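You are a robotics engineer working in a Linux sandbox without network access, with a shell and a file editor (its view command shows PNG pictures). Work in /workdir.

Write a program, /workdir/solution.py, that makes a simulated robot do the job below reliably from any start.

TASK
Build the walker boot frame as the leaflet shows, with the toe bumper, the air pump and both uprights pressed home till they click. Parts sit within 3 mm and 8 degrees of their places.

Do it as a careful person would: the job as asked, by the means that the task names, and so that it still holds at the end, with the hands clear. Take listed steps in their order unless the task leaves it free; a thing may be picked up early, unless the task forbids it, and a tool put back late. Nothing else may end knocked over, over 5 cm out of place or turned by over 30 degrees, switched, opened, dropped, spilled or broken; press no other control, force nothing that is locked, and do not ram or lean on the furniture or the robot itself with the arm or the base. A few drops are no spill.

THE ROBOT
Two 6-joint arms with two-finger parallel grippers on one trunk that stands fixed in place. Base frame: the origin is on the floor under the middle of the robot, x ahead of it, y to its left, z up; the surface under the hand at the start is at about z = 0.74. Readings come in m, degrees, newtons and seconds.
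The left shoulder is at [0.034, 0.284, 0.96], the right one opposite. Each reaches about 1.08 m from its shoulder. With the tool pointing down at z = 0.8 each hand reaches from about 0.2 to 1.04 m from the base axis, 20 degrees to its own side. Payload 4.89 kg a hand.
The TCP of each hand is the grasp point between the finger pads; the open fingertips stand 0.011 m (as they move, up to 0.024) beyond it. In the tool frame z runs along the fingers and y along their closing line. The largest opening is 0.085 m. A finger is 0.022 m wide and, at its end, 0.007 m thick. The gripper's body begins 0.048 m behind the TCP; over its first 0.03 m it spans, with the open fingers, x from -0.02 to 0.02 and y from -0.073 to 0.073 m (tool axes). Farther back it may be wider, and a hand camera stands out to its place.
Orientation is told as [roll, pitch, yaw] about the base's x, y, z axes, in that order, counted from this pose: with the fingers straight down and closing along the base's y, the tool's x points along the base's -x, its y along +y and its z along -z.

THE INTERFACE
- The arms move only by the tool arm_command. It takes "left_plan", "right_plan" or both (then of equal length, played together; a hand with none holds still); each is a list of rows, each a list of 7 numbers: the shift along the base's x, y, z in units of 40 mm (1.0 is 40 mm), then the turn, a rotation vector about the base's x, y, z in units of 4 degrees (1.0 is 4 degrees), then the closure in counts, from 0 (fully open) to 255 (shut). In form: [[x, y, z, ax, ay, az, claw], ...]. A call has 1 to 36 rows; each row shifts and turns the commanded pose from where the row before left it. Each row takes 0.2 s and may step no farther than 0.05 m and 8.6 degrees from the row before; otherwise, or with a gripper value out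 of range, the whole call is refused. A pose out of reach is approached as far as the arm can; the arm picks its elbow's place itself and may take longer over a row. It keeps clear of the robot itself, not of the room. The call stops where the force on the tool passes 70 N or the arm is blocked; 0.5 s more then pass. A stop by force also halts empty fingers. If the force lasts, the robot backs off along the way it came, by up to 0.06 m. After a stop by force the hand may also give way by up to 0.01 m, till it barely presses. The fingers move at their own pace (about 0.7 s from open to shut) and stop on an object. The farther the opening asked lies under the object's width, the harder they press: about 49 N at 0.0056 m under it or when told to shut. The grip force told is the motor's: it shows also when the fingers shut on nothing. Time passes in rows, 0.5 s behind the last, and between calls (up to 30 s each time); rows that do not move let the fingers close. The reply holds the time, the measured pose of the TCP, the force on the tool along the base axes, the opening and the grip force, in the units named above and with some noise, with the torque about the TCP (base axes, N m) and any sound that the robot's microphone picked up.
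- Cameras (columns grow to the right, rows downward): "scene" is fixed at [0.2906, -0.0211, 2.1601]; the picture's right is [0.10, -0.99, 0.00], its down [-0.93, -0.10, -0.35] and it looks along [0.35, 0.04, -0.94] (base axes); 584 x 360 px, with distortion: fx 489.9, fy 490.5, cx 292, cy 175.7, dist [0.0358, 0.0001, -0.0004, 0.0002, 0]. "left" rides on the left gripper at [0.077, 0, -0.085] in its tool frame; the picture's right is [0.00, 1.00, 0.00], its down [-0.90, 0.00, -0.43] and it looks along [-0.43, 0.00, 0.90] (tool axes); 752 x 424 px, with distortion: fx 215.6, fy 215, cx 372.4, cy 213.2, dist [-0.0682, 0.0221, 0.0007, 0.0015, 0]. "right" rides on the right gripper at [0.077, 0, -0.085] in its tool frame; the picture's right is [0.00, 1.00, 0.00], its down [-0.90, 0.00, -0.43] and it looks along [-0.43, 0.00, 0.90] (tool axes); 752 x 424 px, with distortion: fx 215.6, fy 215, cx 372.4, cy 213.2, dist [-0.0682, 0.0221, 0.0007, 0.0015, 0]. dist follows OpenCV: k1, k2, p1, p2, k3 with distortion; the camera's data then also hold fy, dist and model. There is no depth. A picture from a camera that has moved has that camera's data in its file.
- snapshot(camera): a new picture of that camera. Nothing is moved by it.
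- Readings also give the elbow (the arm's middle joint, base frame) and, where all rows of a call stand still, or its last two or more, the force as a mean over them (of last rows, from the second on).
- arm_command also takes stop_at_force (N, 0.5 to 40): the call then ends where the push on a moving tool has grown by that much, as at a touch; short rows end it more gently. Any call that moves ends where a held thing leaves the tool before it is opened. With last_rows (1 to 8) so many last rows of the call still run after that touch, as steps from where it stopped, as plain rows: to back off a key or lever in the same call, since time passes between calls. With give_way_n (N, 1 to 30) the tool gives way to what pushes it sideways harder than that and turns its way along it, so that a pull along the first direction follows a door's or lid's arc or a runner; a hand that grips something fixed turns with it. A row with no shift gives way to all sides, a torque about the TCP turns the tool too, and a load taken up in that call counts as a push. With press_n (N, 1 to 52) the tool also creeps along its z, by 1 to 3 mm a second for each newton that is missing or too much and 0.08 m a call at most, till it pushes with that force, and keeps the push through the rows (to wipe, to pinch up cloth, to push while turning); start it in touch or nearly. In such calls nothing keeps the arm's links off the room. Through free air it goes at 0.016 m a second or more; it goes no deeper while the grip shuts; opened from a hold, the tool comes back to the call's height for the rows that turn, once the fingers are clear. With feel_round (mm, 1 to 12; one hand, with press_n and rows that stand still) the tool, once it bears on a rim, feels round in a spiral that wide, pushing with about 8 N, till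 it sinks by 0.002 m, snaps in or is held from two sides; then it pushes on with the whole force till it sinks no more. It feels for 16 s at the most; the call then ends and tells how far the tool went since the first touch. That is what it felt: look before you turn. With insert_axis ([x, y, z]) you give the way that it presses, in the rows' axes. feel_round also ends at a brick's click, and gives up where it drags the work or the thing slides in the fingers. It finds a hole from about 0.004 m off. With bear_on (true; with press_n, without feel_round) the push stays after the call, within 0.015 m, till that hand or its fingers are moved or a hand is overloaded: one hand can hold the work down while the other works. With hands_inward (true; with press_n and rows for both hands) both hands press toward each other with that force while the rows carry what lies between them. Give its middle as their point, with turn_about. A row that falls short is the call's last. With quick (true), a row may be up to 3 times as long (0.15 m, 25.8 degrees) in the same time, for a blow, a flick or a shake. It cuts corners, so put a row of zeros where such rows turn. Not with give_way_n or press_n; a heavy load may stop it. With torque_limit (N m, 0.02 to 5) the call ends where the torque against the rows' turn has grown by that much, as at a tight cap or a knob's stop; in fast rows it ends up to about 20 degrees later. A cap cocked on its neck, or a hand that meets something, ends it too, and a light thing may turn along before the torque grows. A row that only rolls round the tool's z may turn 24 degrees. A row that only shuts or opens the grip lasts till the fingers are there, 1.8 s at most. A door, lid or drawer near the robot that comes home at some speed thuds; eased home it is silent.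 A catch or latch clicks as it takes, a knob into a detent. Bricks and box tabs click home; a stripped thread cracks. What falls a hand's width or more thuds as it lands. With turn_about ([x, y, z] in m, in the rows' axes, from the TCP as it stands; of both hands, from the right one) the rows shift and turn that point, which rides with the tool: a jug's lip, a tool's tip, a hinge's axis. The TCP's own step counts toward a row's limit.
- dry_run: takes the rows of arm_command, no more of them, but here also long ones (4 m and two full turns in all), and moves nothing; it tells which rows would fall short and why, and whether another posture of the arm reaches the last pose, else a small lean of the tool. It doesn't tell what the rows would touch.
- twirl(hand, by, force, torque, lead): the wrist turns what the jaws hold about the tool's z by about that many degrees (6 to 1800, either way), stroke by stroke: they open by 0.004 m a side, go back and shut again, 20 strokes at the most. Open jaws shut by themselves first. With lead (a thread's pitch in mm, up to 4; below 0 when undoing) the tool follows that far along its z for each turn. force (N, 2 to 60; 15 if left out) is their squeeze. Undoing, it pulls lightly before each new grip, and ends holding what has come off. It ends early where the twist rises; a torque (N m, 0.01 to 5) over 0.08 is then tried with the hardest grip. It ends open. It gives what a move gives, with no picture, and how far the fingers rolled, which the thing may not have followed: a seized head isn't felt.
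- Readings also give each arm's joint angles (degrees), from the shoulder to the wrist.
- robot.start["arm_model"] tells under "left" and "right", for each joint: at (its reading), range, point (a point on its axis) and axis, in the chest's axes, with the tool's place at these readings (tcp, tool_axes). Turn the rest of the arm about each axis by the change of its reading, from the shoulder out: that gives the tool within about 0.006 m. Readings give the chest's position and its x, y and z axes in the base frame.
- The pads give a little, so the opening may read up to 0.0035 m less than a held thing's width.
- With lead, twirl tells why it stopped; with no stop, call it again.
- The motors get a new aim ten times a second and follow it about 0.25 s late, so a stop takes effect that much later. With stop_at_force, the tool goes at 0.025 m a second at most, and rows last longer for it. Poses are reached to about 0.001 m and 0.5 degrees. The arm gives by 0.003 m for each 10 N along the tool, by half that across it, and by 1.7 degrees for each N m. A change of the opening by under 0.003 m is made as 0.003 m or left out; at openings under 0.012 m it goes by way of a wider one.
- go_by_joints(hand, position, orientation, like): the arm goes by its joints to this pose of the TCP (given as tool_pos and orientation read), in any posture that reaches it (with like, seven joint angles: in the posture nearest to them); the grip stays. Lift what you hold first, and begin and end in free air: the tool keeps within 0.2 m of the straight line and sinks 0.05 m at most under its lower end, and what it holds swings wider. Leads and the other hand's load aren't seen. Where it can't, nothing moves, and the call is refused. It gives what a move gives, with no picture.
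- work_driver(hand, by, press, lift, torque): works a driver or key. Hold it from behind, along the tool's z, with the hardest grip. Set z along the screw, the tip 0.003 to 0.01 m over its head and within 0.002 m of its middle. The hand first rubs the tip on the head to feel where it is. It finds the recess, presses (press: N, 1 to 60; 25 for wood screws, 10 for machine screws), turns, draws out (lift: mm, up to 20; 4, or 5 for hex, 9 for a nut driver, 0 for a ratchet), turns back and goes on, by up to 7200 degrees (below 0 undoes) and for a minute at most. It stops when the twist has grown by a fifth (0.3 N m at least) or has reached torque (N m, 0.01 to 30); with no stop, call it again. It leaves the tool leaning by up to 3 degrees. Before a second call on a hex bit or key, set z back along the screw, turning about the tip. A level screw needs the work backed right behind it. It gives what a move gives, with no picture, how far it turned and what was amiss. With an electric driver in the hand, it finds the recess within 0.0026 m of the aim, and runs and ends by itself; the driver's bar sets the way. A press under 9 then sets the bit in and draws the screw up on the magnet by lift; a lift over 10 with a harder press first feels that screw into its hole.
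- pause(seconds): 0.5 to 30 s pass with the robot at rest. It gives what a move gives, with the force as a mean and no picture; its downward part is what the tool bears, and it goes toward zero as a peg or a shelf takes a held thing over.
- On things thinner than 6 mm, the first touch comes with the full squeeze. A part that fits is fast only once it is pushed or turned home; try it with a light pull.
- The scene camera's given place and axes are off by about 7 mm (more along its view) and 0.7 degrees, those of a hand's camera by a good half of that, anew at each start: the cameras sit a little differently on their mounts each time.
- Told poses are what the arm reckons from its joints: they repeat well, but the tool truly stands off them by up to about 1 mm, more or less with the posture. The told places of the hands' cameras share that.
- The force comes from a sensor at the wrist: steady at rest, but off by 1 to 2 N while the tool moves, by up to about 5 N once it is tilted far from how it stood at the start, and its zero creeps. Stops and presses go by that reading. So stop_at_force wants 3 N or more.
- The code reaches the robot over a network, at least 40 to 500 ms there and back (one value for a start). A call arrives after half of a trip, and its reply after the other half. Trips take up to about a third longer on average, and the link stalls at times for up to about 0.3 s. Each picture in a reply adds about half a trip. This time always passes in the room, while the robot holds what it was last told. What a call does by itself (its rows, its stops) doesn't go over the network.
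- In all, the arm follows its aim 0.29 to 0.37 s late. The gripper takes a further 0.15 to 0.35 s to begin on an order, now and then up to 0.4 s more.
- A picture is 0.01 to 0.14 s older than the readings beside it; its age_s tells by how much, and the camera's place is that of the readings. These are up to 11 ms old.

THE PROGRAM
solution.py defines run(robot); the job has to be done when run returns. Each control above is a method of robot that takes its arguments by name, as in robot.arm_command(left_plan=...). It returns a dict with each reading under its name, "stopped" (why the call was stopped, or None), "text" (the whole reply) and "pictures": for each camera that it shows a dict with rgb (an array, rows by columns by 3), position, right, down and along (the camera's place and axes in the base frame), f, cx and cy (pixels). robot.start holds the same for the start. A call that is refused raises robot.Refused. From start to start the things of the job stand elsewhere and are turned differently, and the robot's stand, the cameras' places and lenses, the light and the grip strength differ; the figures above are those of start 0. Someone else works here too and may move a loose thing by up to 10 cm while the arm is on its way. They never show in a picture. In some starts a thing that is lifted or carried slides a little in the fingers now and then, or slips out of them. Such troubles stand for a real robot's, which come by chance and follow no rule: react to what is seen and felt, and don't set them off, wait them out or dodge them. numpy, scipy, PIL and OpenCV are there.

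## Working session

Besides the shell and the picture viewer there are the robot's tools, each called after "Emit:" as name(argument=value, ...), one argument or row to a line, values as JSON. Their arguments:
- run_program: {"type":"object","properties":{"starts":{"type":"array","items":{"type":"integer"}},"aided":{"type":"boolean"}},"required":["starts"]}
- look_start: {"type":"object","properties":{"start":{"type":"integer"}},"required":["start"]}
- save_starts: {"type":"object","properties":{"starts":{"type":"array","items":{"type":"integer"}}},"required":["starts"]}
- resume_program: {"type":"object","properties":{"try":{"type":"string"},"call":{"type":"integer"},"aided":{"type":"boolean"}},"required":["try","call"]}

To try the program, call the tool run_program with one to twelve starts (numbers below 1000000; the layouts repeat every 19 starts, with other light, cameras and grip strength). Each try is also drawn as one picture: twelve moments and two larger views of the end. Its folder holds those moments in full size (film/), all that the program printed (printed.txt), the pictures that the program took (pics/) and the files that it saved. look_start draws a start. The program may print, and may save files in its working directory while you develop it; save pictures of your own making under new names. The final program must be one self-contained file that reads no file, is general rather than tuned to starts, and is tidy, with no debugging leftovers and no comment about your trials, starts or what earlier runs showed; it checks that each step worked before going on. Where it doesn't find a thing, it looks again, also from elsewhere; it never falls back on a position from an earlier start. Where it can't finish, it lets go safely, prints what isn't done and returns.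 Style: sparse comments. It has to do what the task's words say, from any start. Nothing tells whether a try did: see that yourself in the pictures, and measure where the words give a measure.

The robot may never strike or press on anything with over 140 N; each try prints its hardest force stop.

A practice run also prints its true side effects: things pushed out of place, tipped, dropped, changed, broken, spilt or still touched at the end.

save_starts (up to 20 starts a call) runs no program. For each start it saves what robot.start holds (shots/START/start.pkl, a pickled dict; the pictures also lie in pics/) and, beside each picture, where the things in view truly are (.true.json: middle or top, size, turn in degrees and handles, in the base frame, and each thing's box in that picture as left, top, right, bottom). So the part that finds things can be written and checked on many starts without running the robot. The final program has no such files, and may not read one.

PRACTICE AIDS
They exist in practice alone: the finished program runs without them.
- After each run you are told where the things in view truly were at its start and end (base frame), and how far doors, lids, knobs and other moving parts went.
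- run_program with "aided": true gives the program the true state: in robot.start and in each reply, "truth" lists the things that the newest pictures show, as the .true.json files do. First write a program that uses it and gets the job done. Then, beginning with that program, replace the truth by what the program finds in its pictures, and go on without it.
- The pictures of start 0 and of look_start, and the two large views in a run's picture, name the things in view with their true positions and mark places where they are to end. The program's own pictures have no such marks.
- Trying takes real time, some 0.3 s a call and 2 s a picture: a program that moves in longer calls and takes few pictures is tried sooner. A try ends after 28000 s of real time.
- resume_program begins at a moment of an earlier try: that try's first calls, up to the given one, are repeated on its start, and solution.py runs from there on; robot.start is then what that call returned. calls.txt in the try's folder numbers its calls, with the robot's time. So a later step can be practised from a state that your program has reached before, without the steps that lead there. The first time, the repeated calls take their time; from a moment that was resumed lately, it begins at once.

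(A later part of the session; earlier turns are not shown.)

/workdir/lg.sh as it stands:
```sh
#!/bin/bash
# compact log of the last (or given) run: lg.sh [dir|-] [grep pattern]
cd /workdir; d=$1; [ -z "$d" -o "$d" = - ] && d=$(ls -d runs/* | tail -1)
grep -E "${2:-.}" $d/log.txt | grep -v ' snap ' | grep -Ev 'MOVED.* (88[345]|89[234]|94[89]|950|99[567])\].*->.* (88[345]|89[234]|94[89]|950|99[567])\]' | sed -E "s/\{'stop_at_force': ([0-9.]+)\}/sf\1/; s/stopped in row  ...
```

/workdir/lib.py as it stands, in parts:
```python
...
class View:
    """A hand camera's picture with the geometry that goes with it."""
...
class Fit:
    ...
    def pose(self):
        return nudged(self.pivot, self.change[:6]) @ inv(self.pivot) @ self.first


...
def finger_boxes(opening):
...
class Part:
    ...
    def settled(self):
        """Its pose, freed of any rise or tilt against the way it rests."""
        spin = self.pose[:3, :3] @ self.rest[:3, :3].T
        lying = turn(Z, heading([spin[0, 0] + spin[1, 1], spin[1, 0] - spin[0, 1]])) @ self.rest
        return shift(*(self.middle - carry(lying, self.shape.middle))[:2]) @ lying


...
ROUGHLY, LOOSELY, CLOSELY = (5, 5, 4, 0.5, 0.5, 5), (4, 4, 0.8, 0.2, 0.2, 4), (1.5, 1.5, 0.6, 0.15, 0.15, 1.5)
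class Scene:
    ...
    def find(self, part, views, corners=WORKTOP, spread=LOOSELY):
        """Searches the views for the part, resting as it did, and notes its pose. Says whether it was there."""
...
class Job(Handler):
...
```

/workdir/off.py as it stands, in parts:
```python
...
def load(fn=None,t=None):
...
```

Emit:
run_program(
  starts=[1033,1034,1035,1036,1037,1038,1040,1041,1042,1043,1044,1045],
  aided=true,
)

```text
start 1033: the program ran to its end; ended at 1086 s after 597 calls; force stops 0; side effects: none; picture: runs/042_start1033/film.png
truly, at the start (base frame, m): boot shell middle [0.912, 0.067, 0.787], turned -102.0 degrees; foam insole middle [0.711, -0.114, 0.762], turned -93.0 degrees; green heel wedge middle [0.819, 0.444, 0.744], turned -92.0 degrees; yellow heel wedge middle [0.97, 0.42, 0.744], turned -92.0 degrees; red heel wedge middle [0.704, 0.465, 0.744], turned -56.0 degrees; wide strap guide middle [0.692, -0.328, 0.754], turned -90.0 degrees; narrow strap guide middle [0.824, -0.291, 0.754], turned -99.0 degrees; upright tip middle [0.954, -0.256, 0.752], turned -93.0 degrees; wide strap guide middle [0.739, -0.307, 0.754], turned -70.0 degrees; narrow strap guide middle [0.876, -0.337, 0.754], turned -107.0 degrees; upright tip middle [1.0, -0.371, 0.752], turned -117.0 degrees; toe bumper middle [0.934, -0.176, 0.758], turned -80.0 degrees; air pump middle [0.963, 0.313, 0.757], turned -63.0 degrees; boot upright middle [0.688, 0.168, 0.761], turned -3.0 degrees; boot upright middle [0.764, 0.164, 0.761], turned -3.0 degrees; boot parts board middle [0.718, 0.019, 0.749], turned -93.0 degrees
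truly, at the end (base frame, m): boot shell middle [0.894, 0.08, 0.787], turned -78.0 degrees; foam insole middle [0.896, 0.073, 0.776], turned -78.0 degrees; green heel wedge middle [0.885, 0.122, 0.784], turned -78.0 degrees; yellow heel wedge middle [0.882, 0.135, 0.793], turned -78.0 degrees; red heel wedge middle [0.88, 0.148, 0.802], turned -78.0 degrees; wide strap guide middle [0.825, 0.113, 0.884], turned -77.0 degrees; narrow strap guide middle [0.945, 0.138, 0.949], turned 102.0 degrees; upright tip middle [0.825, 0.112, 0.996], turned 102.0 degrees; wide strap guide middle [0.944, 0.138, 0.884], turned -78.0 degrees; narrow strap guide middle [0.825, 0.113, 0.949], turned 102.0 degrees; upright tip middle [0.945, 0.137, 0.996], turned 102.0 degrees; toe bumper middle [0.924, -0.065, 0.79], turned -78.0 degrees; air pump middle [0.864, 0.223, 0.817], turned -142.0 degrees; boot upright middle [0.825, 0.113, 0.893], turned -78.0 degrees; boot upright middle [0.944, 0.138, 0.893], turned -78.0 degrees
missing []

start 1034: the program did not end by itself; ended at 20 s after 16 calls; force stops 0; side effects: none; picture: runs/042_start1034/film.png
truly, at the start (base frame, m): boot shell middle [0.903, 0.081, 0.787], turned -88.0 degrees; foam insole middle [0.712, -0.09, 0.762], turned -89.0 degrees; green heel wedge middle [0.812, 0.454, 0.744], turned -97.0 degrees; yellow heel wedge middle [0.963, 0.438, 0.744], turned -70.0 degrees; red heel wedge middle [0.687, 0.477, 0.744], turned -88.0 degrees; wide strap guide middle [0.8, -0.393, 0.754], turned -97.0 degrees; narrow strap guide middle [0.777, -0.279, 0.754], turned -114.0 degrees; upright tip middle [0.907, -0.27, 0.752], turned -83.0 degrees; wide strap guide middle [0.667, -0.287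, 0.754], turned -85.0 degrees; narrow strap guide middle [0.842, -0.293, 0.754], turned -115.0 degrees; upright tip middle [0.969, -0.322, 0.752], turned -99.0 degrees; toe bumper middle [0.892, -0.178, 0.758], turned -121.0 degrees; air pump middle [0.843, 0.314, 0.757], turned -96.0 degrees; boot upright middle [0.671, 0.19, 0.761], turned 1.0 degrees; boot upright middle [0.747, 0.191, 0.761], turned 1.0 degrees; boot parts board middle [0.71, 0.043, 0.749], turned -89.0 degrees
truly, at the end (base frame, m): boot shell middle [0.903, 0.081, 0.787], turned -88.0 degrees; foam insole middle [0.712, -0.09, 0.762], turned -89.0 degrees; green heel wedge middle [0.812, 0.454, 0.744], turned -97.0 degrees; yellow heel wedge middle [0.963, 0.438, 0.744], turned -70.0 degrees; red heel wedge middle [0.687, 0.477, 0.744], turned -88.0 degrees; wide strap guide middle [0.8, -0.393, 0.754], turned -97.0 degrees; narrow strap guide middle [0.777, -0.279, 0.754], turned -114.0 degrees; upright tip middle [0.907, -0.27, 0.752], turned -83.0 degrees; wide strap guide middle [0.667, -0.287, 0.754], turned -85.0 degrees; narrow strap guide middle [0.842, -0.293, 0.754], turned -115.0 degrees; upright tip middle [0.969, -0.322, 0.752], turned -99.0 degrees; toe bumper middle [0.892, -0.178, 0.758], turned -121.0 degrees; air pump middle [0.843, 0.314, 0.757], turned -96.0 degrees; boot upright middle [0.671, 0.19, 0.761], turned 1.0 degrees; boot upright middle [0.747, 0.191, 0.761], turned 1.0 degrees; boot parts board middle [0.71, 0.043, 0.749], turned -89.0 degrees

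start 1035: the program ran to its end; ended at 890 s after 503 calls; force stops 0; side effects: none; picture: runs/042_start1035/film.png
truly, at the start (base frame, m): boot shell middle [0.916, 0.076, 0.787], turned -76.0 degrees; foam insole middle [0.717, -0.102, 0.762], turned -89.0 degrees; green heel wedge middle [0.794, 0.416, 0.744], turned -83.0 degrees; yellow heel wedge middle [0.916, 0.412, 0.744], turned -94.0 degrees; red heel wedge middle [0.679, 0.428, 0.744], turned -97.0 degrees; wide strap guide middle [0.658, -0.303, 0.754], turned -98.0 degrees; narrow strap guide middle [0.814, -0.333, 0.754], turned -72.0 degrees; upright tip middle [1.013, -0.297, 0.752], turned -106.0 degrees; wide strap guide middle [0.839, -0.202, 0.754], turned -88.0 degrees; narrow strap guide middle [0.892, -0.27, 0.754], turned -107.0 degrees; upright tip middle [0.937, -0.382, 0.752], turned -96.0 degrees; toe bumper middle [0.95, -0.18, 0.758], turned -63.0 degrees; air pump middle [0.865, 0.298, 0.757], turned -64.0 degrees; boot upright middle [0.672, 0.177, 0.761], turned 1.0 degrees; boot upright middle [0.748, 0.179, 0.761], turned 1.0 degrees; boot parts board middle [0.714, 0.031, 0.749], turned -89.0 degrees
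truly, at the end (base frame, m): boot shell middle [0.896, 0.081, 0.787], turned -78.0 degrees; foam insole middle [0.896, 0.075, 0.776], turned -78.0 degrees; green heel wedge middle [0.886, 0.124, 0.784], turned -78.0 degrees; yellow heel wedge middle [0.884, 0.138, 0.793], turned -78.0 degrees; red heel wedge middle [0.881, 0.15, 0.802], turned -78.0 degrees; wide strap guide middle [0.826, 0.114, 0.884], turned -78.0 degrees; narrow strap guide middle [0.826, 0.114, 0.949], turned -78.0 degrees; upright tip middle [0.827, 0.114, 0.996], turned -78.0 degrees; wide strap guide middle [0.946, 0.139, 0.884], turned 102.0 degrees; narrow strap guide middle [0.946, 0.139, 0.949], turned 102.0 degrees; upright tip middle [0.946, 0.139, 0.996], turned 102.0 degrees; toe bumper middle [0.927, -0.063, 0.79], turned -78.0 degrees; air pump middle [0.865, 0.225, 0.817], turned 158.0 degrees; boot upright middle [0.826, 0.114, 0.893], turned -77.0 degrees; boot upright middle [0.946, 0.14, 0.893], turned -78.0 degrees
missing []

start 1036: the program ran to its end; ended at 800 s after 509 calls; force stops 0; side effects: none; picture: runs/042_start1036/film.png
truly, at the start (base frame, m): boot shell middle [0.901, 0.079, 0.787], turned -84.0 degrees; foam insole middle [0.714, -0.106, 0.762], turned -88.0 degrees; green heel wedge middle [0.81, 0.47, 0.744], turned -98.0 degrees; yellow heel wedge middle [0.969, 0.404, 0.744], turned -54.0 degrees; red heel wedge middle [0.677, 0.395, 0.744], turned -102.0 degrees; wide strap guide middle [0.673, -0.297, 0.754], turned -103.0 degrees; narrow strap guide middle [0.785, -0.346, 0.754], turned -77.0 degrees; upright tip middle [0.956, -0.258, 0.752], turned -87.0 degrees; wide strap guide middle [0.732, -0.328,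 0.754], turned -71.0 degrees; narrow strap guide middle [0.891, -0.337, 0.754], turned -92.0 degrees; upright tip middle [0.94, -0.357, 0.752], turned -50.0 degrees; toe bumper middle [0.867, -0.208, 0.758], turned -121.0 degrees; air pump middle [0.942, 0.296, 0.757], turned -87.0 degrees; boot upright middle [0.667, 0.173, 0.761], turned 2.0 degrees; boot upright middle [0.743, 0.175, 0.761], turned 2.0 degrees; boot parts board middle [0.71, 0.027, 0.749], turned -88.0 degrees
truly, at the end (base frame, m): boot shell middle [0.895, 0.079, 0.787], turned -78.0 degrees; foam insole middle [0.896, 0.072, 0.776], turned -78.0 degrees; green heel wedge middle [0.886, 0.122, 0.784], turned -78.0 degrees; yellow heel wedge middle [0.884, 0.135, 0.793], turned -78.0 degrees; red heel wedge middle [0.881, 0.148, 0.802], turned -78.0 degrees; wide strap guide middle [0.827, 0.112, 0.884], turned -78.0 degrees; narrow strap guide middle [0.827, 0.112, 0.949], turned -78.0 degrees; upright tip middle [0.945, 0.137, 0.996], turned 102.0 degrees; wide strap guide middle [0.945, 0.137, 0.884], turned -79.0 degrees; narrow strap guide middle [0.946, 0.137, 0.949], turned 102.0 degrees; upright tip middle [0.826, 0.111, 0.996], turned -79.0 degrees; toe bumper middle [0.925, -0.066, 0.79], turned -78.0 degrees; air pump middle [0.865, 0.222, 0.817], turned -165.0 degrees; boot upright middle [0.826, 0.112, 0.892], turned -78.0 degrees; boot upright middle [0.946, 0.137, 0.892], turned -78.0 degrees
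missing []

start 1037: the program ran to its end; ended at 1019 s after 507 calls; force stops 0; side effects: none; picture: runs/042_start1037/film.png
truly, at the start (base frame, m): boot shell middle [0.895, 0.081, 0.787], turned -91.0 degrees; foam insole middle [0.736, -0.07, 0.762], turned -87.0 degrees; green heel wedge middle [0.805, 0.454, 0.744], turned -70.0 degrees; yellow heel wedge middle [0.942, 0.407, 0.744], turned -86.0 degrees; red heel wedge middle [0.675, 0.401, 0.744], turned -80.0 degrees; wide strap guide middle [0.7, -0.28, 0.754], turned -105.0 degrees; narrow strap guide middle [0.823, -0.299, 0.754], turned -115.0 degrees; upright tip middle [0.954, -0.266, 0.752], turned -88.0 degrees; wide strap guide middle [0.847, -0.203, 0.754], turned -88.0 degrees; narrow strap guide middle [0.894, -0.281, 0.754], turned -82.0 degrees; upright tip middle [0.958, -0.39, 0.752], turned -96.0 degrees; toe bumper middle [0.928, -0.192, 0.758], turned -69.0 degrees; air pump middle [0.988, 0.288, 0.757], turned -80.0 degrees; boot upright middle [0.685, 0.209, 0.761], turned 3.0 degrees; boot upright middle [0.761, 0.212, 0.761], turned 3.0 degrees; boot parts board middle [0.73, 0.063, 0.749], turned -87.0 degrees
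truly, at the end (base frame, m): boot shell middle [0.895, 0.08, 0.787], turned -78.0 degrees; foam insole middle [0.896, 0.073, 0.776], turned -79.0 degrees; green heel wedge middle [0.886, 0.123, 0.784], turned -79.0 degrees; yellow heel wedge middle [0.883, 0.136, 0.793], turned -79.0 degrees; red heel wedge middle [0.88, 0.149, 0.802], turned -79.0 degrees; wide strap guide middle [0.826, 0.113, 0.884], turned -78.0 degrees; narrow strap guide middle [0.946, 0.138, 0.949], turned 101.0 degrees; upright tip middle [0.826, 0.113, 0.996], turned 102.0 degrees; wide strap guide middle [0.946, 0.138, 0.884], turned 102.0 degrees; narrow strap guide middle [0.826, 0.113, 0.949], turned 102.0 degrees; upright tip middle [0.946, 0.137, 0.996], turned 102.0 degrees; toe bumper middle [0.925, -0.065, 0.79], turned -78.0 degrees; air pump middle [0.866, 0.223, 0.817], turned -159.0 degrees; boot upright middle [0.946, 0.138, 0.893], turned -78.0 degrees; boot upright middle [0.826, 0.113, 0.892], turned -78.0 degrees
missing []

start 1038: the program ran to its end; ended at 167 s after 69 calls; force stops 0; side effects: none; picture: runs/042_start1038/film.png
truly, at the start (base frame, m): boot shell middle [0.937, 0.058, 0.787], turned -95.0 degrees; foam insole middle [0.719, -0.097, 0.762], turned -90.0 degrees; green heel wedge middle [0.788, 0.461, 0.744], turned -98.0 degrees; yellow heel wedge middle [0.896, 0.475, 0.744], turned -87.0 degrees; red heel wedge middle [0.682, 0.438, 0.744], turned -71.0 degrees; wide strap guide middle [0.706, -0.288, 0.754], turned -105.0 degrees; narrow strap guide middle [0.813, -0.238, 0.754], turned -97.0 degrees; upright tip middle [0.998, -0.167, 0.752], turned -115.0 degrees; wide strap guide middle [0.767, -0.292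, 0.754], turned -86.0 degrees; narrow strap guide middle [0.863, -0.285, 0.754], turned -98.0 degrees; upright tip middle [0.962, -0.34, 0.752], turned -83.0 degrees; toe bumper middle [0.845, -0.147, 0.758], turned -87.0 degrees; air pump middle [0.905, 0.326, 0.757], turned -96.0 degrees; boot upright middle [0.683, 0.184, 0.761], turned 0.0 degrees; boot upright middle [0.759, 0.184, 0.761], turned 0.0 degrees; boot parts board middle [0.72, 0.036, 0.749], turned -90.0 degrees
truly, at the end (base frame, m): boot shell middle [1.009, 0.107, 0.788], turned -94.0 degrees; foam insole middle [0.719, -0.097, 0.762], turned -90.0 degrees; green heel wedge middle [0.788, 0.461, 0.744], turned -98.0 degrees; yellow heel wedge middle [0.896, 0.475, 0.744], turned -87.0 degrees; red heel wedge middle [0.682, 0.438, 0.744], turned -71.0 degrees; wide strap guide middle [0.706, -0.288, 0.754], turned -105.0 degrees; narrow strap guide middle [0.813, -0.238, 0.754], turned -97.0 degrees; upright tip middle [0.998, -0.167, 0.752], turned -115.0 degrees; wide strap guide middle [0.767, -0.292, 0.754], turned -86.0 degrees; narrow strap guide middle [0.863, -0.285, 0.754], turned -98.0 degrees; upright tip middle [0.962, -0.34, 0.752], turned -83.0 degrees; toe bumper middle [0.845, -0.147, 0.758], turned -87.0 degrees; air pump middle [0.905, 0.326, 0.757], turned -96.0 degrees; boot upright middle [0.683, 0.184, 0.761], turned 0.0 degrees; boot upright middle [0.759, 0.184, 0.761], turned 0.0 degrees
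STOPPED the shell could not be put in its place
missing ['insole', 'green wedge', 'yellow wedge', 'red wedge', 'pump', 'bumper', 'far upright', 'near upright', 'far wide guide', 'near wide guide', 'far narrow guide', 'near narrow guide', 'far tip', 'near tip']

start 1040: the program ran to its end; ended at 450 s after 180 calls; force stops 0; side effects: none; picture: runs/042_start1040/film.png
truly, at the start (base frame, m): boot shell middle [0.932, 0.047, 0.787], turned -82.0 degrees; foam insole middle [0.72, -0.071, 0.762], turned -86.0 degrees; green heel wedge middle [0.787, 0.434, 0.744], turned -80.0 degrees; yellow heel wedge middle [0.928, 0.328, 0.744], turned -78.0 degrees; red heel wedge middle [0.692, 0.463, 0.744], turned -87.0 degrees; wide strap guide middle [0.695, -0.348, 0.754], turned -99.0 degrees; narrow strap guide middle [0.791, -0.275, 0.754], turned -85.0 degrees; upright tip middle [0.851, -0.311, 0.752], turned -89.0 degrees; wide strap guide middle [0.748, -0.268, 0.754], turned -90.0 degrees; narrow strap guide middle [0.983, -0.345, 0.754], turned -100.0 degrees; upright tip middle [0.952, -0.266, 0.752], turned -125.0 degrees; toe bumper middle [0.904, -0.174, 0.758], turned -82.0 degrees; air pump middle [0.839, 0.29, 0.757], turned -103.0 degrees; boot upright middle [0.664, 0.206, 0.761], turned 4.0 degrees; boot upright middle [0.74, 0.211, 0.761], turned 4.0 degrees; boot parts board middle [0.711, 0.061, 0.749], turned -86.0 degrees
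truly, at the end (base frame, m): boot shell middle [0.905, 0.112, 0.788], turned -78.0 degrees; foam insole middle [0.805, -0.017, 0.744], turned -84.0 degrees; green heel wedge middle [0.787, 0.434, 0.744], turned -80.0 degrees; yellow heel wedge middle [0.928, 0.328, 0.744], turned -78.0 degrees; red heel wedge middle [0.692, 0.463, 0.744], turned -87.0 degrees; wide strap guide middle [0.695, -0.348, 0.754], turned -99.0 degrees; narrow strap guide middle [0.791, -0.275, 0.754], turned -85.0 degrees; upright tip middle [0.851, -0.311, 0.752], turned -89.0 degrees; wide strap guide middle [0.748, -0.268, 0.754], turned -90.0 degrees; narrow strap guide middle [0.983, -0.345, 0.754], turned -100.0 degrees; upright tip middle [0.952, -0.266, 0.752], turned -125.0 degrees; toe bumper middle [0.904, -0.174, 0.758], turned -82.0 degrees; air pump middle [0.839, 0.29, 0.757], turned -103.0 degrees; boot upright middle [0.661, 0.206, 0.761], turned 2.0 degrees; boot upright middle [0.737, 0.209, 0.761], turned 2.0 degrees
STOPPED the insole could not be put in its place
missing ['insole', 'green wedge', 'yellow wedge', 'red wedge', 'pump', 'bumper', 'far upright', 'near upright', 'far wide guide', 'near wide guide', 'far narrow guide', 'near narrow guide', 'far tip', 'near tip']

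start 1041: the program ran to its end; ended at 1017 s after 574 calls; force stops 0; side effects: none; picture: runs/042_start1041/film.png
truly, at the start (base frame, m): boot shell middle [0.927, 0.085, 0.787], turned -84.0 degrees; foam insole middle [0.735, -0.102, 0.762], turned -84.0 degrees; green heel wedge middle [0.787, 0.417, 0.744], turned -80.0 degrees; yellow heel wedge middle [0.909, 0.411, 0.744], turned -101.0 degrees; red heel wedge middle [0.694, 0.456, 0.744], turned -98.0 degrees; wide strap guide middle [0.691, -0.329, 0.754], turned -106.0 degrees; narrow strap guide middle [0.809, -0.305, 0.754], turned -103.0 degrees; upright tip middle [0.996, -0.21, 0.752], turned -103.0 degrees; wide strap guide middle [0.748, -0.356, 0.754], turned -78.0 degrees; narrow strap guide middle [0.864, -0.331, 0.754], turned -82.0 degrees; upright tip middle [0.929, -0.297, 0.752], turned -127.0 degrees; toe bumper middle [0.917, -0.184, 0.758], turned -93.0 degrees; air pump middle [0.966, 0.297, 0.757], turned -86.0 degrees; boot upright middle [0.669, 0.173, 0.761], turned 6.0 degrees; boot upright middle [0.744, 0.181, 0.761], turned 6.0 degrees; boot parts board middle [0.721, 0.03, 0.749], turned -84.0 degrees
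truly, at the end (base frame, m): boot shell middle [0.895, 0.08, 0.787], turned -78.0 degrees; foam insole middle [0.897, 0.073, 0.776], turned -78.0 degrees; green heel wedge middle [0.886, 0.123, 0.784], turned -78.0 degrees; yellow heel wedge middle [0.883, 0.136, 0.793], turned -78.0 degrees; red heel wedge middle [0.88, 0.149, 0.802], turned -78.0 degrees; wide strap guide middle [0.826, 0.112, 0.884], turned -78.0 degrees; narrow strap guide middle [0.946, 0.139, 0.949], turned 102.0 degrees; upright tip middle [0.826, 0.112, 0.996], turned -78.0 degrees; wide strap guide middle [0.945, 0.139, 0.884], turned -78.0 degrees; narrow strap guide middle [0.826, 0.113, 0.949], turned 102.0 degrees; upright tip middle [0.945, 0.139, 0.996], turned 102.0 degrees; toe bumper middle [0.926, -0.064, 0.79], turned -78.0 degrees; air pump middle [0.864, 0.223, 0.817], turned -167.0 degrees; boot upright middle [0.826, 0.113, 0.893], turned -78.0 degrees; boot upright middle [0.945, 0.138, 0.893], turned -78.0 degrees
missing []

start 1042: the program ran to its end; ended at 877 s after 519 calls; force stops 0; side effects: none; picture: runs/042_start1042/film.png
truly, at the start (base frame, m): boot shell middle [0.938, 0.084, 0.787], turned -92.0 degrees; foam insole middle [0.736, -0.114, 0.762], turned -91.0 degrees; green heel wedge middle [0.8, 0.406, 0.744], turned -73.0 degrees; yellow heel wedge middle [0.975, 0.44, 0.744], turned -110.0 degrees; red heel wedge middle [0.691, 0.468, 0.744], turned -93.0 degrees; wide strap guide middle [0.675, -0.343, 0.754], turned -86.0 degrees; narrow strap guide middle [0.81, -0.32, 0.754], turned -64.0 degrees; upright tip middle [0.944, -0.226, 0.752], turned -79.0 degrees; wide strap guide middle [0.654, -0.241, 0.754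], turned -87.0 degrees; narrow strap guide middle [0.861, -0.35, 0.754], turned -83.0 degrees; upright tip middle [0.854, -0.247, 0.752], turned -73.0 degrees; toe bumper middle [0.87, -0.149, 0.758], turned -121.0 degrees; air pump middle [0.906, 0.301, 0.757], turned -71.0 degrees; boot upright middle [0.702, 0.167, 0.761], turned -1.0 degrees; boot upright middle [0.778, 0.166, 0.761], turned -1.0 degrees; boot parts board middle [0.738, 0.019, 0.749], turned -91.0 degrees
truly, at the end (base frame, m): boot shell middle [0.905, 0.083, 0.787], turned -78.0 degrees; foam insole middle [0.906, 0.076, 0.776], turned -78.0 degrees; green heel wedge middle [0.895, 0.125, 0.784], turned -78.0 degrees; yellow heel wedge middle [0.893, 0.138, 0.793], turned -78.0 degrees; red heel wedge middle [0.89, 0.151, 0.802], turned -78.0 degrees; wide strap guide middle [0.954, 0.141, 0.884], turned -78.0 degrees; narrow strap guide middle [0.954, 0.141, 0.949], turned -78.0 degrees; upright tip middle [0.836, 0.114, 0.996], turned -77.0 degrees; wide strap guide middle [0.835, 0.114, 0.884], turned -77.0 degrees; narrow strap guide middle [0.836, 0.115, 0.949], turned -77.0 degrees; upright tip middle [0.955, 0.141, 0.996], turned -78.0 degrees; toe bumper middle [0.937, -0.061, 0.79], turned -78.0 degrees; air pump middle [0.874, 0.226, 0.817], turned -179.0 degrees; boot upright middle [0.955, 0.141, 0.893], turned -77.0 degrees; boot upright middle [0.836, 0.115, 0.893], turned -77.0 degrees
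missing []

start 1043: the program ran to its end; ended at 941 s after 509 calls; force stops 0; side effects: none; picture: runs/042_start1043/film.png
truly, at the start (base frame, m): boot shell middle [0.925, 0.034, 0.787], turned -94.0 degrees; foam insole middle [0.729, -0.084, 0.762], turned -86.0 degrees; green heel wedge middle [0.784, 0.439, 0.744], turned -96.0 degrees; yellow heel wedge middle [0.937, 0.461, 0.744], turned -125.0 degrees; red heel wedge middle [0.688, 0.436, 0.744], turned -104.0 degrees; wide strap guide middle [0.715, -0.351, 0.754], turned -86.0 degrees; narrow strap guide middle [0.827, -0.258, 0.754], turned -104.0 degrees; upright tip middle [1.017, -0.269, 0.752], turned -75.0 degrees; wide strap guide middle [0.756, -0.347, 0.754], turned -79.0 degrees; narrow strap guide middle [0.88, -0.315, 0.754], turned -102.0 degrees; upright tip middle [0.974, -0.363, 0.752], turned -101.0 degrees; toe bumper middle [0.925, -0.177, 0.758], turned -98.0 degrees; air pump middle [0.862, 0.296, 0.757], turned -78.0 degrees; boot upright middle [0.671, 0.193, 0.761], turned 4.0 degrees; boot upright middle [0.747, 0.198, 0.761], turned 4.0 degrees; boot parts board middle [0.72, 0.048, 0.749], turned -86.0 degrees
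truly, at the end (base frame, m): boot shell middle [0.896, 0.081, 0.787], turned -78.0 degrees; foam insole middle [0.896, 0.075, 0.776], turned -78.0 degrees; green heel wedge middle [0.886, 0.124, 0.784], turned -78.0 degrees; yellow heel wedge middle [0.883, 0.136, 0.793], turned -78.0 degrees; red heel wedge middle [0.88, 0.149, 0.802], turned -78.0 degrees; wide strap guide middle [0.945, 0.139, 0.884], turned -77.0 degrees; narrow strap guide middle [0.945, 0.139, 0.949], turned 103.0 degrees; upright tip middle [0.826, 0.112, 0.996], turned -77.0 degrees; wide strap guide middle [0.825, 0.113, 0.884], turned -77.0 degrees; narrow strap guide middle [0.826, 0.113, 0.949], turned 103.0 degrees; upright tip middle [0.945, 0.14, 0.996], turned 102.0 degrees; toe bumper middle [0.927, -0.063, 0.79], turned -78.0 degrees; air pump middle [0.864, 0.224, 0.817], turned 130.0 degrees; boot upright middle [0.826, 0.113, 0.893], turned -78.0 degrees; boot upright middle [0.945, 0.139, 0.893], turned -77.0 degrees
missing []

start 1044: the program did not end by itself; ended at 22 s after 16 calls; force stops 0; side effects: none; picture: runs/042_start1044/film.png
truly, at the start (base frame, m): boot shell middle [0.863, 0.067, 0.787], turned -89.0 degrees; foam insole middle [0.705, -0.075, 0.762], turned -89.0 degrees; green heel wedge middle [0.82, 0.439, 0.744], turned -90.0 degrees; yellow heel wedge middle [0.936, 0.333, 0.744], turned -58.0 degrees; red heel wedge middle [0.711, 0.42, 0.744], turned -70.0 degrees; wide strap guide middle [0.695, -0.318, 0.754], turned -96.0 degrees; narrow strap guide middle [0.82, -0.346, 0.754], turned -100.0 degrees; upright tip middle [0.933, -0.273, 0.752], turned -65.0 degrees; wide strap guide middle [0.773, -0.327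, 0.754], turned -85.0 degrees; narrow strap guide middle [0.885, -0.342, 0.754], turned -100.0 degrees; upright tip middle [0.943, -0.394, 0.752], turned -109.0 degrees; toe bumper middle [0.839, -0.219, 0.758], turned -120.0 degrees; air pump middle [1.036, 0.307, 0.757], turned -60.0 degrees; boot upright middle [0.662, 0.205, 0.761], turned 1.0 degrees; boot upright middle [0.738, 0.206, 0.761], turned 1.0 degrees; boot parts board middle [0.702, 0.058, 0.749], turned -89.0 degrees
truly, at the end (base frame, m): boot shell middle [0.863, 0.067, 0.787], turned -89.0 degrees; foam insole middle [0.705, -0.075, 0.762], turned -89.0 degrees; green heel wedge middle [0.82, 0.439, 0.744], turned -90.0 degrees; yellow heel wedge middle [0.936, 0.333, 0.744], turned -58.0 degrees; red heel wedge middle [0.711, 0.42, 0.744], turned -70.0 degrees; wide strap guide middle [0.695, -0.318, 0.754], turned -96.0 degrees; narrow strap guide middle [0.82, -0.346, 0.754], turned -100.0 degrees; upright tip middle [0.933, -0.273, 0.752], turned -65.0 degrees; wide strap guide middle [0.773, -0.327, 0.754], turned -85.0 degrees; narrow strap guide middle [0.885, -0.342, 0.754], turned -100.0 degrees; upright tip middle [0.943, -0.394, 0.752], turned -109.0 degrees; toe bumper middle [0.839, -0.219, 0.758], turned -120.0 degrees; air pump middle [1.036, 0.307, 0.757], turned -60.0 degrees; boot upright middle [0.662, 0.205, 0.761], turned 1.0 degrees; boot upright middle [0.738, 0.206, 0.761], turned 1.0 degrees; boot parts board middle [0.702, 0.058, 0.749], turned -89.0 degrees

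start 1045: the program ran to its end; ended at 755 s after 484 calls; force stops 0; side effects: none; picture: runs/042_start1045/film.png
truly, at the start (base frame, m): boot shell middle [0.902, 0.089, 0.787], turned -94.0 degrees; foam insole middle [0.726, -0.091, 0.762], turned -91.0 degrees; green heel wedge middle [0.802, 0.469, 0.744], turned -98.0 degrees; yellow heel wedge middle [0.906, 0.406, 0.744], turned -115.0 degrees; red heel wedge middle [0.688, 0.439, 0.744], turned -67.0 degrees; wide strap guide middle [0.683, -0.346, 0.754], turned -108.0 degrees; narrow strap guide middle [0.793, -0.314, 0.754], turned -74.0 degrees; upright tip middle [0.961, -0.21, 0.752], turned -101.0 degrees; wide strap guide middle [0.74, -0.333, 0.754], turned -92.0 degrees; narrow strap guide middle [0.852, -0.345, 0.754], turned -102.0 degrees; upright tip middle [0.932, -0.364, 0.752], turned -125.0 degrees; toe bumper middle [0.884, -0.169, 0.758], turned -96.0 degrees; air pump middle [1.047, 0.268, 0.757], turned -98.0 degrees; boot upright middle [0.695, 0.19, 0.761], turned -1.0 degrees; boot upright middle [0.771, 0.188, 0.761], turned -1.0 degrees
truly, at the end (base frame, m): boot shell middle [0.895, 0.08, 0.787], turned -78.0 degrees; foam insole middle [0.896, 0.074, 0.776], turned -79.0 degrees; green heel wedge middle [0.886, 0.123, 0.784], turned -79.0 degrees; yellow heel wedge middle [0.883, 0.136, 0.793], turned -79.0 degrees; red heel wedge middle [0.88, 0.149, 0.802], turned -79.0 degrees; wide strap guide middle [0.825, 0.113, 0.884], turned -78.0 degrees; narrow strap guide middle [0.945, 0.138, 0.949], turned -78.0 degrees; upright tip middle [0.826, 0.113, 0.996], turned -78.0 degrees; wide strap guide middle [0.945, 0.138, 0.884], turned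 -78.0 degrees; narrow strap guide middle [0.825, 0.114, 0.949], turned -78.0 degrees; upright tip middle [0.945, 0.138, 0.996], turned -78.0 degrees; toe bumper middle [0.925, -0.064, 0.79], turned -78.0 degrees; air pump middle [0.865, 0.224, 0.817], turned -176.0 degrees; boot upright middle [0.826, 0.113, 0.893], turned -78.0 degrees; boot upright middle [0.945, 0.138, 0.893], turned -78.0 degrees
missing []
```

```bash
cd /workdir; for s in 1034 1044; do echo == $s; ls runs/042_start$s; tail -5 runs/042_start$s/printed.txt; tail -8 runs/042_start$s/log.txt | cut -c1-200; tail -3 runs/042_start$s/calls.txt | cut -c1-200; done
```

```text
== 1034
calls.txt
film
film.png
log.txt
pics
printed.txt
solution.py
   find green wedge v[3, 5, 7, 9, 12, 14, 16] [822.3 505.0 737.2][-0.2 0.0 -97.0]
   find yellow wedge v[3, 5, 7, 9, 12, 14, 16] [954.8 473.8 738.0][-0.6 0.1 -70.1]
   find red wedge v[3, 5, 7, 9, 12, 14, 16] [690.0 502.1 736.8][0.2 -0.1 -87.7]
   find pump v[3, 5, 7, 9, 12, 14, 16] [846.9 315.3 736.9][-0.0 -0.0 0.8]
   find bumper v[3, 5, 7, 9, 12, 14, 16] [895.1 -177.9 736.9][-0.5 0.7 -121.3]
   find far upright v[3, 5, 7, 9, 12, 14, 16] [744.6 88.6 752.1][0.3 -0.3 90.7]
   find near upright v[3, 5, 7, 9, 12, 14, 16] [675.1 83.7 758.7][-0.0 0.4 90.4]
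   find far wide guide v[3, 5, 7, 9, 12, 14, 16] [796.8 -395.9 733.5][-0.0 0.1 83.1]
14 18.3 s snapshot
15 20.3 s arm_command
16 20.4 s snapshot
== 1044
calls.txt
film
film.png
log.txt
pics
printed.txt
solution.py
   find pump v[3, 5, 7, 9, 12, 14, 16] [1034.1 306.9 735.5][0.1 -0.0 -0.2]
   find bumper v[3, 5, 7, 9, 12, 14, 16] [837.8 -221.3 736.0][-0.2 0.3 -119.5]
   find far upright v[3, 5, 7, 9, 12, 14, 16] [737.7 99.3 755.3][0.7 -0.2 91.3]
   find near upright v[3, 5, 7, 9, 12, 14, 16] [660.6 97.9 758.5][0.0 0.4 91.1]
   find far wide guide v[3, 5, 7, 9, 12, 14, 16] [785.6 -328.9 732.4][-0.4 -0.3 95.7]
   find near wide guide v[3, 5, 7, 9, 12, 14, 16] [707.0 -319.1 731.7][-0.2 0.1 84.3]
   find far narrow guide v[3, 5, 7, 9, 12, 14, 16] [833.3 -346.4 734.3][-0.6 0.2 80.2]
   find near narrow guide v[3, 5, 7, 9, 12, 14, 16] [897.2 -343.9 733.9][-0.6 0.0 80.4]
14 19.4 s snapshot
15 22.3 s arm_command
16 22.4 s snapshot
```

```bash
cd /workdir && W=170 ./lg.sh runs/042_start1038 '!!|>>|<<|checkpoint|truth AT boot shell|cpu' | uniq | head -40; echo; W=170 ./lg.sh runs/042_start1040 '!!|>>|<<|checkpoint|truth AT|truth held|cpu' | uniq | head -80
```

```text
== checkpoint stock call 44
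>> shell_place 
<< shell_place [895.0 80.0 740.0][0 0.0 -78.0]
>> pick left shell [-47.0 -61.0 97.4][180.0 0 180.0] 
 truth AT boot shell [1009.0 107.0 788.0] -94/0
!! Trouble: the shell is not where it was.
>> recover 
>> check_shell 
>> locate shell 
>> shell_place 
<< shell_place [895.0 80.0 740.0][0 0.0 -78.0]
!! Trouble: the shell cannot be taken hold of.
>> recover 
>> check_shell 
>> shell_place 
<< shell_place [895.0 80.0 740.0][0 0.0 -78.0]
!! Trouble: the shell cannot be taken hold of.
>> recover 
>> check_shell 
>> shell_place 
<< shell_place [895.0 80.0 740.0][0 0.0 -78.0]
!! Trouble: the shell cannot be taken hold of.
>> recover 
>> check_shell 
>> shell_place 
<< shell_place [895.0 80.0 740.0][0 0.0 -78.0]
!! Trouble: the shell cannot be taken hold of.
!! STOPPED the shell could not be put in its place
cpu 64.56962979000001

== checkpoint stock call 44
>> shell_place 
<< shell_place [895.0 80.0 740.0][0 0.0 -78.0]
>> pick left shell [-47.0 -61.0 97.4][180.0 0 180.0] 
 truth AT boot shell [895.0 81.0 787.0] -78/0
== checkpoint shell call 57
>> fit_part insole
>> pick left insole [97.0 0 21.6][180.0 0 180.0] 
 truth AT boot shell [953.0 128.0 787.0] -78/0
 truth held foam insole in tool [-3.0 0.2 18.9] mine [-3.5 0 18.5] yaw-86.0 tilt0
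!! Trouble: the left arm was stopped: stopped in row 9 (left hand): the held thing left the tool; the commanded pose is now the measured one.
>> recover 
 truth AT foam insole [811.0 -16.0 748.0] -88/6
>> check_shell 
>> locate shell 
>> retrieve insole
>> search insole 
>> work_out insole 
<< work_out [807.6 84.9 743.9][-6.1 -0.1 -88.7] sup0.91 n1219
>> shell_place 
<< shell_place [905.0 110.0 740.0][0 0.0 -78.0]
>> pick left shell [-47.0 -61.0 97.4][180.0 0 180.0] 
 truth AT boot shell [905.0 112.0 788.0] -78/0
>> fit_part insole
>> relay insole 
>> pick right insole [108.6 0 24.6][180.0 -30.0 180.0] 
 truth held foam insole in tool [-19.3 -2.9 45.6] mine [-3.5 0 21.4] yaw-84.0 tilt0
 truth AT boot upright [661.0 206.0 761.0] 2/90
 truth AT boot upright [737.0 209.0 761.0] 2/90
 truth AT boot parts board [704.0 60.0 749.0] -88/0
!! Trouble: the insole is not in the fingers.
>> recover 
 truth AT foam insole [805.0 -17.0 744.0] -84/0
>> check_shell 
>> retrieve insole
>> search insole 
>> work_out insole 
<< work_out [795.2 84.7 738.4][0 0.0 -84.6] sup0.88 n1143
>> fit_part insole
>> relay insole 
>> relay far upright 
>> relay insole 
!! Trouble: there is no way to take the insole.
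>> recover 
>> check_shell 
>> retrieve insole
>> search insole 
>> work_out insole 
<< work_out [795.2 84.8 746.8][-180.0 0.1 -84.6] sup0.90 n1084
>> fit_part insole
>> relay insole 
>> relay far upright 
>> relay insole 
!! Trouble: there is no way to take the insole.
>> recover 
>> check_shell 
>> retrieve insole
>> search insole 
>> work_out insole 
<< work_out [795.1 84.6 746.8][-180.0 0.1 -84.5] sup0.89 n1145
>> fit_part insole
>> relay insole 
>> relay far upright 
>> relay insole 
!! Trouble: there is no way to take the insole.
>> recover 
>> check_shell 
>> retrieve insole
>> search insole 
>> work_out insole 
<< work_out [795.0 84.6 738.8][0 0.2 -84.5] sup0.88 n1144
>> fit_part insole
>> relay insole 
>> relay far upright 
>> relay insole 
!! Trouble: there is no way to take the insole.
!! STOPPED the insole could not be put in its place
cpu 191.334488331
```

```bash
cd /workdir && for s in 1033 1034 1035 1044 1045; do echo == $s; ls -la --time-style=full-iso runs/042_start$s | cut -c24-; wc -c runs/042_start$s/printed.txt; sed -n 16,18p runs/042_start$s/calls.txt; done; free -m; nproc; dmesg 2>/dev/null | tail -5; cat /sys/fs/cgroup/memory.max /sys/fs/cgroup/memory.events 2>/dev/null
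```

```text
== 1033

nt    4096 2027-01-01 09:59:15.490063245 +0000 .
nt    4096 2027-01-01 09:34:57.110001733 +0000 ..
nt   13711 1970-01-01 00:00:00.000000000 +0000 calls.txt
nt    4096 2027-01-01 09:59:15.434063242 +0000 film
nt 1635154 1970-01-01 00:00:00.000000000 +0000 film.png
nt 1683234 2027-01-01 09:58:53.962062337 +0000 fits.pkl
nt   98828 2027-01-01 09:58:53.962062337 +0000 log.txt
nt   12288 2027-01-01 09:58:49.057688551 +0000 pics
nt      11 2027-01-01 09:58:53.950062336 +0000 printed.txt
nt     563 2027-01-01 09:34:53.566171059 +0000 solution.py
11 runs/042_start1033/printed.txt
16 24.0 s snapshot
17 55.8 s arm_command
18 56.0 s snapshot
== 1034

nt    4096 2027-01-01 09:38:40.094011138 +0000 .
nt    4096 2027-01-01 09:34:57.110001733 +0000 ..
nt     315 1970-01-01 00:00:00.000000000 +0000 calls.txt
nt    4096 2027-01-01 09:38:39.882011129 +0000 film
nt 1231465 1970-01-01 00:00:00.000000000 +0000 film.png
nt    2045 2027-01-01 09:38:24.638010486 +0000 log.txt
nt    4096 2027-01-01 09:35:01.138857705 +0000 pics
nt       0 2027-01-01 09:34:39.386000985 +0000 printed.txt
nt     563 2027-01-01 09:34:39.091195335 +0000 solution.py
0 runs/042_start1034/printed.txt
16 20.4 s snapshot
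== 1035

nt    4096 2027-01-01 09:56:28.762056212 +0000 .
nt    4096 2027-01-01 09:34:57.110001733 +0000 ..
nt   11524 1970-01-01 00:00:00.000000000 +0000 calls.txt
nt    4096 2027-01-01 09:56:28.710056210 +0000 film
nt 1648093 1970-01-01 00:00:00.000000000 +0000 film.png
nt 1411100 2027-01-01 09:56:09.954055419 +0000 fits.pkl
nt   84015 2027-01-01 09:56:09.954055419 +0000 log.txt
nt   12288 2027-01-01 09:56:04.724513211 +0000 pics
nt      11 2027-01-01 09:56:09.946055419 +0000 printed.txt
nt     563 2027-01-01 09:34:39.233837947 +0000 solution.py
11 runs/042_start1035/printed.txt
16 25.5 s snapshot
17 57.2 s arm_command
18 57.5 s snapshot
== 1044

nt    4096 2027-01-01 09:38:40.082011137 +0000 .
nt    4096 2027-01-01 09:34:57.110001733 +0000 ..
nt     315 1970-01-01 00:00:00.000000000 +0000 calls.txt
nt    4096 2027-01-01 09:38:39.854011128 +0000 film
nt 1263140 1970-01-01 00:00:00.000000000 +0000 film.png
nt    2305 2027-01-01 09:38:26.694010573 +0000 log.txt
nt    4096 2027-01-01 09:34:41.827207082 +0000 pics
nt       0 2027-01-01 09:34:18.675663653 +0000 printed.txt
nt     563 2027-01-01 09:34:18.381571303 +0000 solution.py
0 runs/042_start1044/printed.txt
16 22.4 s snapshot
== 1045

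nt    4096 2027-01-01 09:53:43.082049224 +0000 .
nt    4096 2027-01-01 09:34:57.110001733 +0000 ..
nt   11102 1970-01-01 00:00:00.000000000 +0000 calls.txt
nt    4096 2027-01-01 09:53:43.030049222 +0000 film
nt 1592233 1970-01-01 00:00:00.000000000 +0000 film.png
nt 1328349 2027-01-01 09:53:23.010048378 +0000 fits.pkl
nt   81639 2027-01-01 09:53:23.010048378 +0000 log.txt
nt   12288 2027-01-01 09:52:59.949265610 +0000 pics
nt      11 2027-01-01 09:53:23.002048377 +0000 printed.txt
nt     563 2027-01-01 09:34:16.226437281 +0000 solution.py
11 runs/042_start1045/printed.txt
16 19.8 s snapshot
17 51.1 s arm_command
18 51.2 s snapshot
               total        used        free      shared  buff/cache   available
Mem:            3984         283        3784          13          80        3700
Swap:              0           0           0
2
```

```bash
cd /workdir && cat off.py; ls runs/042_start1034/pics | head -30; cat runs/042_start1034/log.txt | cut -c1-150
```

```text
"""Offline Job from a checkpoint."""
import pickle,glob,os,numpy as np,lib
from lib import *
np.set_printoptions(precision=1,suppress=True,linewidth=200)
def load(fn=None,t=None):
    if isinstance(fn,dict): S=fn
    else:
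        fs=sorted(glob.glob('/workdir/ckpt/*.pkl'),key=os.path.getmtime)
        if t is not None: fs=[f for f in fs if abs(float(f[14:].split('_')[0])-t)<1]
        S=pickle.load(open(fn or fs[-1],'rb'))
    class R: start=S['start']
    j=Job(R); j.reply=S.get('reply',j.reply)
    for p,d in zip(j.parts,S['parts']): vars(p).update(d)
    for a,d in zip(j.arms,S['arms']):
        a.lens.errors,a.lens.tints,a.bias,a.claw=d['errors'],d['tints'],d['bias'],d['claw']; a.held=j.parts[d['held']] if d['held'] is not None else None
    vars(j).update(S['rest'])
    for p in j.parts:
        if p.home is None and p.pose is not None: p.home=p.settled()
    return j
import json
def layout(n):
    """Job with true poses of saved start n."""
    class R: start=pickle.load(open(f'/workdir/shots/{n}/start.pkl','rb'))
    j=Job(R); j.surveyed=True; T={}
    for f in glob.glob(f'/workdir/shots/{n}/pics/*.true.json'):
        d=json.load(open(f)); d=d if isinstance(d,list) else d.get('things') or list(d.values())[0]
        for t in d: T[t['name'],tuple(np.round(t['centre'],3))]=t
    for t in T.values():
        k=[k for k in('shell','insole','green','yellow','red','tip','upright','wide','narrow','bumper','pump','board','leaflet') if k in t['name']]
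        if not k: continue
        k=k[0]; c=np.array(t['centre'])*1000
        p=[p for p in j.parts if k in p.name and p.pose is None]
        if not p: continue
        p=p[0]; s=p.shape
        if k=='upright': p.pose=shift(*c)@turn(Z,t['yaw']+90)@shift(-107.5)
        elif k=='leaflet': p.pose=shift(c[0],c[1],740)@turn(Z,t['yaw'])@shift(0,-84)
        else: p.pose=shift(c[0],c[1],758 if k=='insole' else 740)@turn(Z,t['yaw'])@shift(-s.middle[0]*(k in('insole','green','yellow','red')))
        p.home=p.pose
    if j.board.pose[:3,0]@(j.insole.middle-j.board.middle)<0: j.board.pose=j.board.pose@turn(Z,180)
    return j
000_left.json
000_left.png
000_right.json
000_right.png
000_scene.json
000_scene.png
003_left.json
003_left.png
006_left.json
006_left.png
008_left.json
008_left.png
010_left.json
010_left.png
014_right.json
014_right.png
016_right.json
016_right.png
019_right.json
019_right.png
#1 t2.6 R n6 [158.4 112.6 -10.3][-0 -0 0] c0  -> [560.7 -480.4 1000.5] F[0.4 -0.1 0.3] T[0.01 0.04 0.02] w85.2 g0.0   
#2 t4.8 L n7 [240.9 100.3 -60.3][-0 -0 -0] c0  -> [793.0 410.0 946.5] F[-0.5 1.3 1.0] T[-0.17 -0.09 0.01] w85.2 g0.0   
#3 snap left
#4 t6.7 L n5 [134.1 -110.4 -2.5][-0 -10 -0] c0  -> [926.9 299.8 943.9] F[-0.3 1.2 0.5] T[-0.20 -0.05 -0.04] w85.2 g0.1   
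#5 snap left
#6 t8.9 L n6 [-60.2 -229.6 0.2][-0 -0 -0] c0  -> [866.4 70.4 944.6] F[0.4 1.1 0.8] T[-0.18 0.08 -0.02] w85.2 g0.1   
#7 snap left
#8 t10.8 L n5 [-133.3 80.1 1.9][-0 10 -0] c0  -> [733.1 150.2 946.1] F[-0.1 0.7 0.5] T[-0.08 -0.03 0.00] w85.2 g0.0   
#9 snap left
#10 t14.0 L n11 [-173.5 330.0 53.7][0 0 0] c0  -> [559.8 480.3 999.8] F[0.0 0.7 1.1] T[-0.09 -0.01 0.01] w85.2 g0.1   
#11 t16.4 R n8 [213.2 169.8 -53.7][-0 -0 0] c0  -> [773.6 -310.3 946.5] F[0.4 -0.3 -0.3] T[0.05 0.05 0.01] w85.2 g0.2   
#12 snap right
#13 t18.2 R n4 [134.3 49.9 -2.2][0 -10 0] c0  -> [907.3 -260.4 943.9] F[0.1 -0.3 0.1] T[0.05 0.00 0.02] w85.2 g0.0   
#14 snap right
#15 t20.3 R n6 [-143.5 180.1 2.4][0 10 0] c0  -> [764.6 -80.9 946.4] F[0.6 -0.4 0.0] T[0.07 0.08 0.00] w85.2 g0.1   
#16 snap right
   find shell v[3, 5, 7, 9, 12, 14, 16] [907.1 80.7 738.4][0.1 -0.1 -88.5]
   find leaflet v[3, 5, 7, 9, 12, 14, 16] [1034.2 -350.8 743.5][0.0 -0.0 -103.2]
   find insole v[3, 5, 7, 9, 12, 14, 16] [713.6 12.2 757.0][-0.2 0.2 -89.5]
   find green wedge v[3, 5, 7, 9, 12, 14, 16] [822.3 505.0 737.2][-0.2 0.0 -97.0]
   find yellow wedge v[3, 5, 7, 9, 12, 14, 16] [954.8 473.8 738.0][-0.6 0.1 -70.1]
   find red wedge v[3, 5, 7, 9, 12, 14, 16] [690.0 502.1 736.8][0.2 -0.1 -87.7]
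   find pump v[3, 5, 7, 9, 12, 14, 16] [846.9 315.3 736.9][-0.0 -0.0 0.8]
   find bumper v[3, 5, 7, 9, 12, 14, 16] [895.1 -177.9 736.9][-0.5 0.7 -121.3]
   find far upright v[3, 5, 7, 9, 12, 14, 16] [744.6 88.6 752.1][0.3 -0.3 90.7]
   find near upright v[3, 5, 7, 9, 12, 14, 16] [675.1 83.7 758.7][-0.0 0.4 90.4]
   find far wide guide v[3, 5, 7, 9, 12, 14, 16] [796.8 -395.9 733.5][-0.0 0.1 83.1]
```

```bash
cd /workdir && export OMP_NUM_THREADS=1 && cat > m1.py <<'E'
"""peak memory and time of the first search, from a run's pictures"""
import sys,glob,json,pickle,resource,time,numpy as np,cv2,lib
from lib import *
def mem(): return resource.getrusage(resource.RUSAGE_SELF).ru_maxrss//1024
class R: start=pickle.load(open('shots/8/start.pkl','rb'))
print('import',mem()); t=time.process_time(); j=Job(R); print('job',mem(),time.process_time()-t)
views=[]
for f in sorted(glob.glob('runs/042_start1034/pics/0*_*.json')):
    if '000_' in f or 'true' in f: continue
    p=json.load(open(f)); p['rgb']=cv2.imread(f[:-5]+'.png')[...,::-1].copy()
    if not views: print({k:v for k,v in p.items() if k!='rgb'})
    views.append(View(p,(j.left if 'left' in f else j.right).lens,finger_boxes(85)))
print('views',mem())
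for p in j.parts:
    t=time.process_time(); ok=j.find(p,views,spread=ROUGHLY); print(p.name,ok,p.pose[:3,3].round(1),mem(),'%.1f s'%(time.process_time()-t)); p.pose=p.settled()
E
python m1.py
```

```text
import 79
job 103 0.64269133
{'position': [0.7167, 0.4103, 1.031], 'right': [-0.0004, 1.0, 0.0004], 'down': [0.9036, 0.0002, 0.4285], 'along': [0.4285, 0.0005, -0.9036], 'f': 215.6, 'cx': 372.4, 'cy': 213.2, 'fy': 215.0, 'dist': [-0.0682, 0.0221, 0.0007, 0.0015, 0], 'model': 'radial', 'age_s': 0.021}
views 165
shell True [907.1  80.7 738.4] 169 3.1 s
leaflet True [1037.  -349.8  741.3] 169 2.0 s
insole True [713.6  12.2 757. ] 178 2.1 s
green wedge True [822.3 505.  737.2] 220 2.4 s
yellow wedge True [954.8 473.8 738. ] 245 2.9 s
red wedge True [690.  502.1 736.8] 311 3.4 s
pump True [846.9 315.3 736.9] 315 1.3 s
bumper True [ 895.1 -177.9  736.9] 326 4.1 s
far upright True [744.6  88.6 752.1] 326 2.0 s
near upright True [675.1  83.7 758.7] 326 1.9 s
far wide guide True [ 796.8 -395.9  733.5] 397 3.0 s
near wide guide True [ 663.2 -291.4  731.2] 401 2.8 s
far narrow guide True [ 838.2 -294.4  735.9] 402 2.8 s
near narrow guide True [ 773.4 -280.6  734.6] 406 2.8 s
far tip True [ 968.6 -324.   730.2] 406 2.4 s
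near tip True [ 903.8 -271.7  733. ] 406 2.4 s
board True [705.1  41.9 734.7] 406 1.5 s
```

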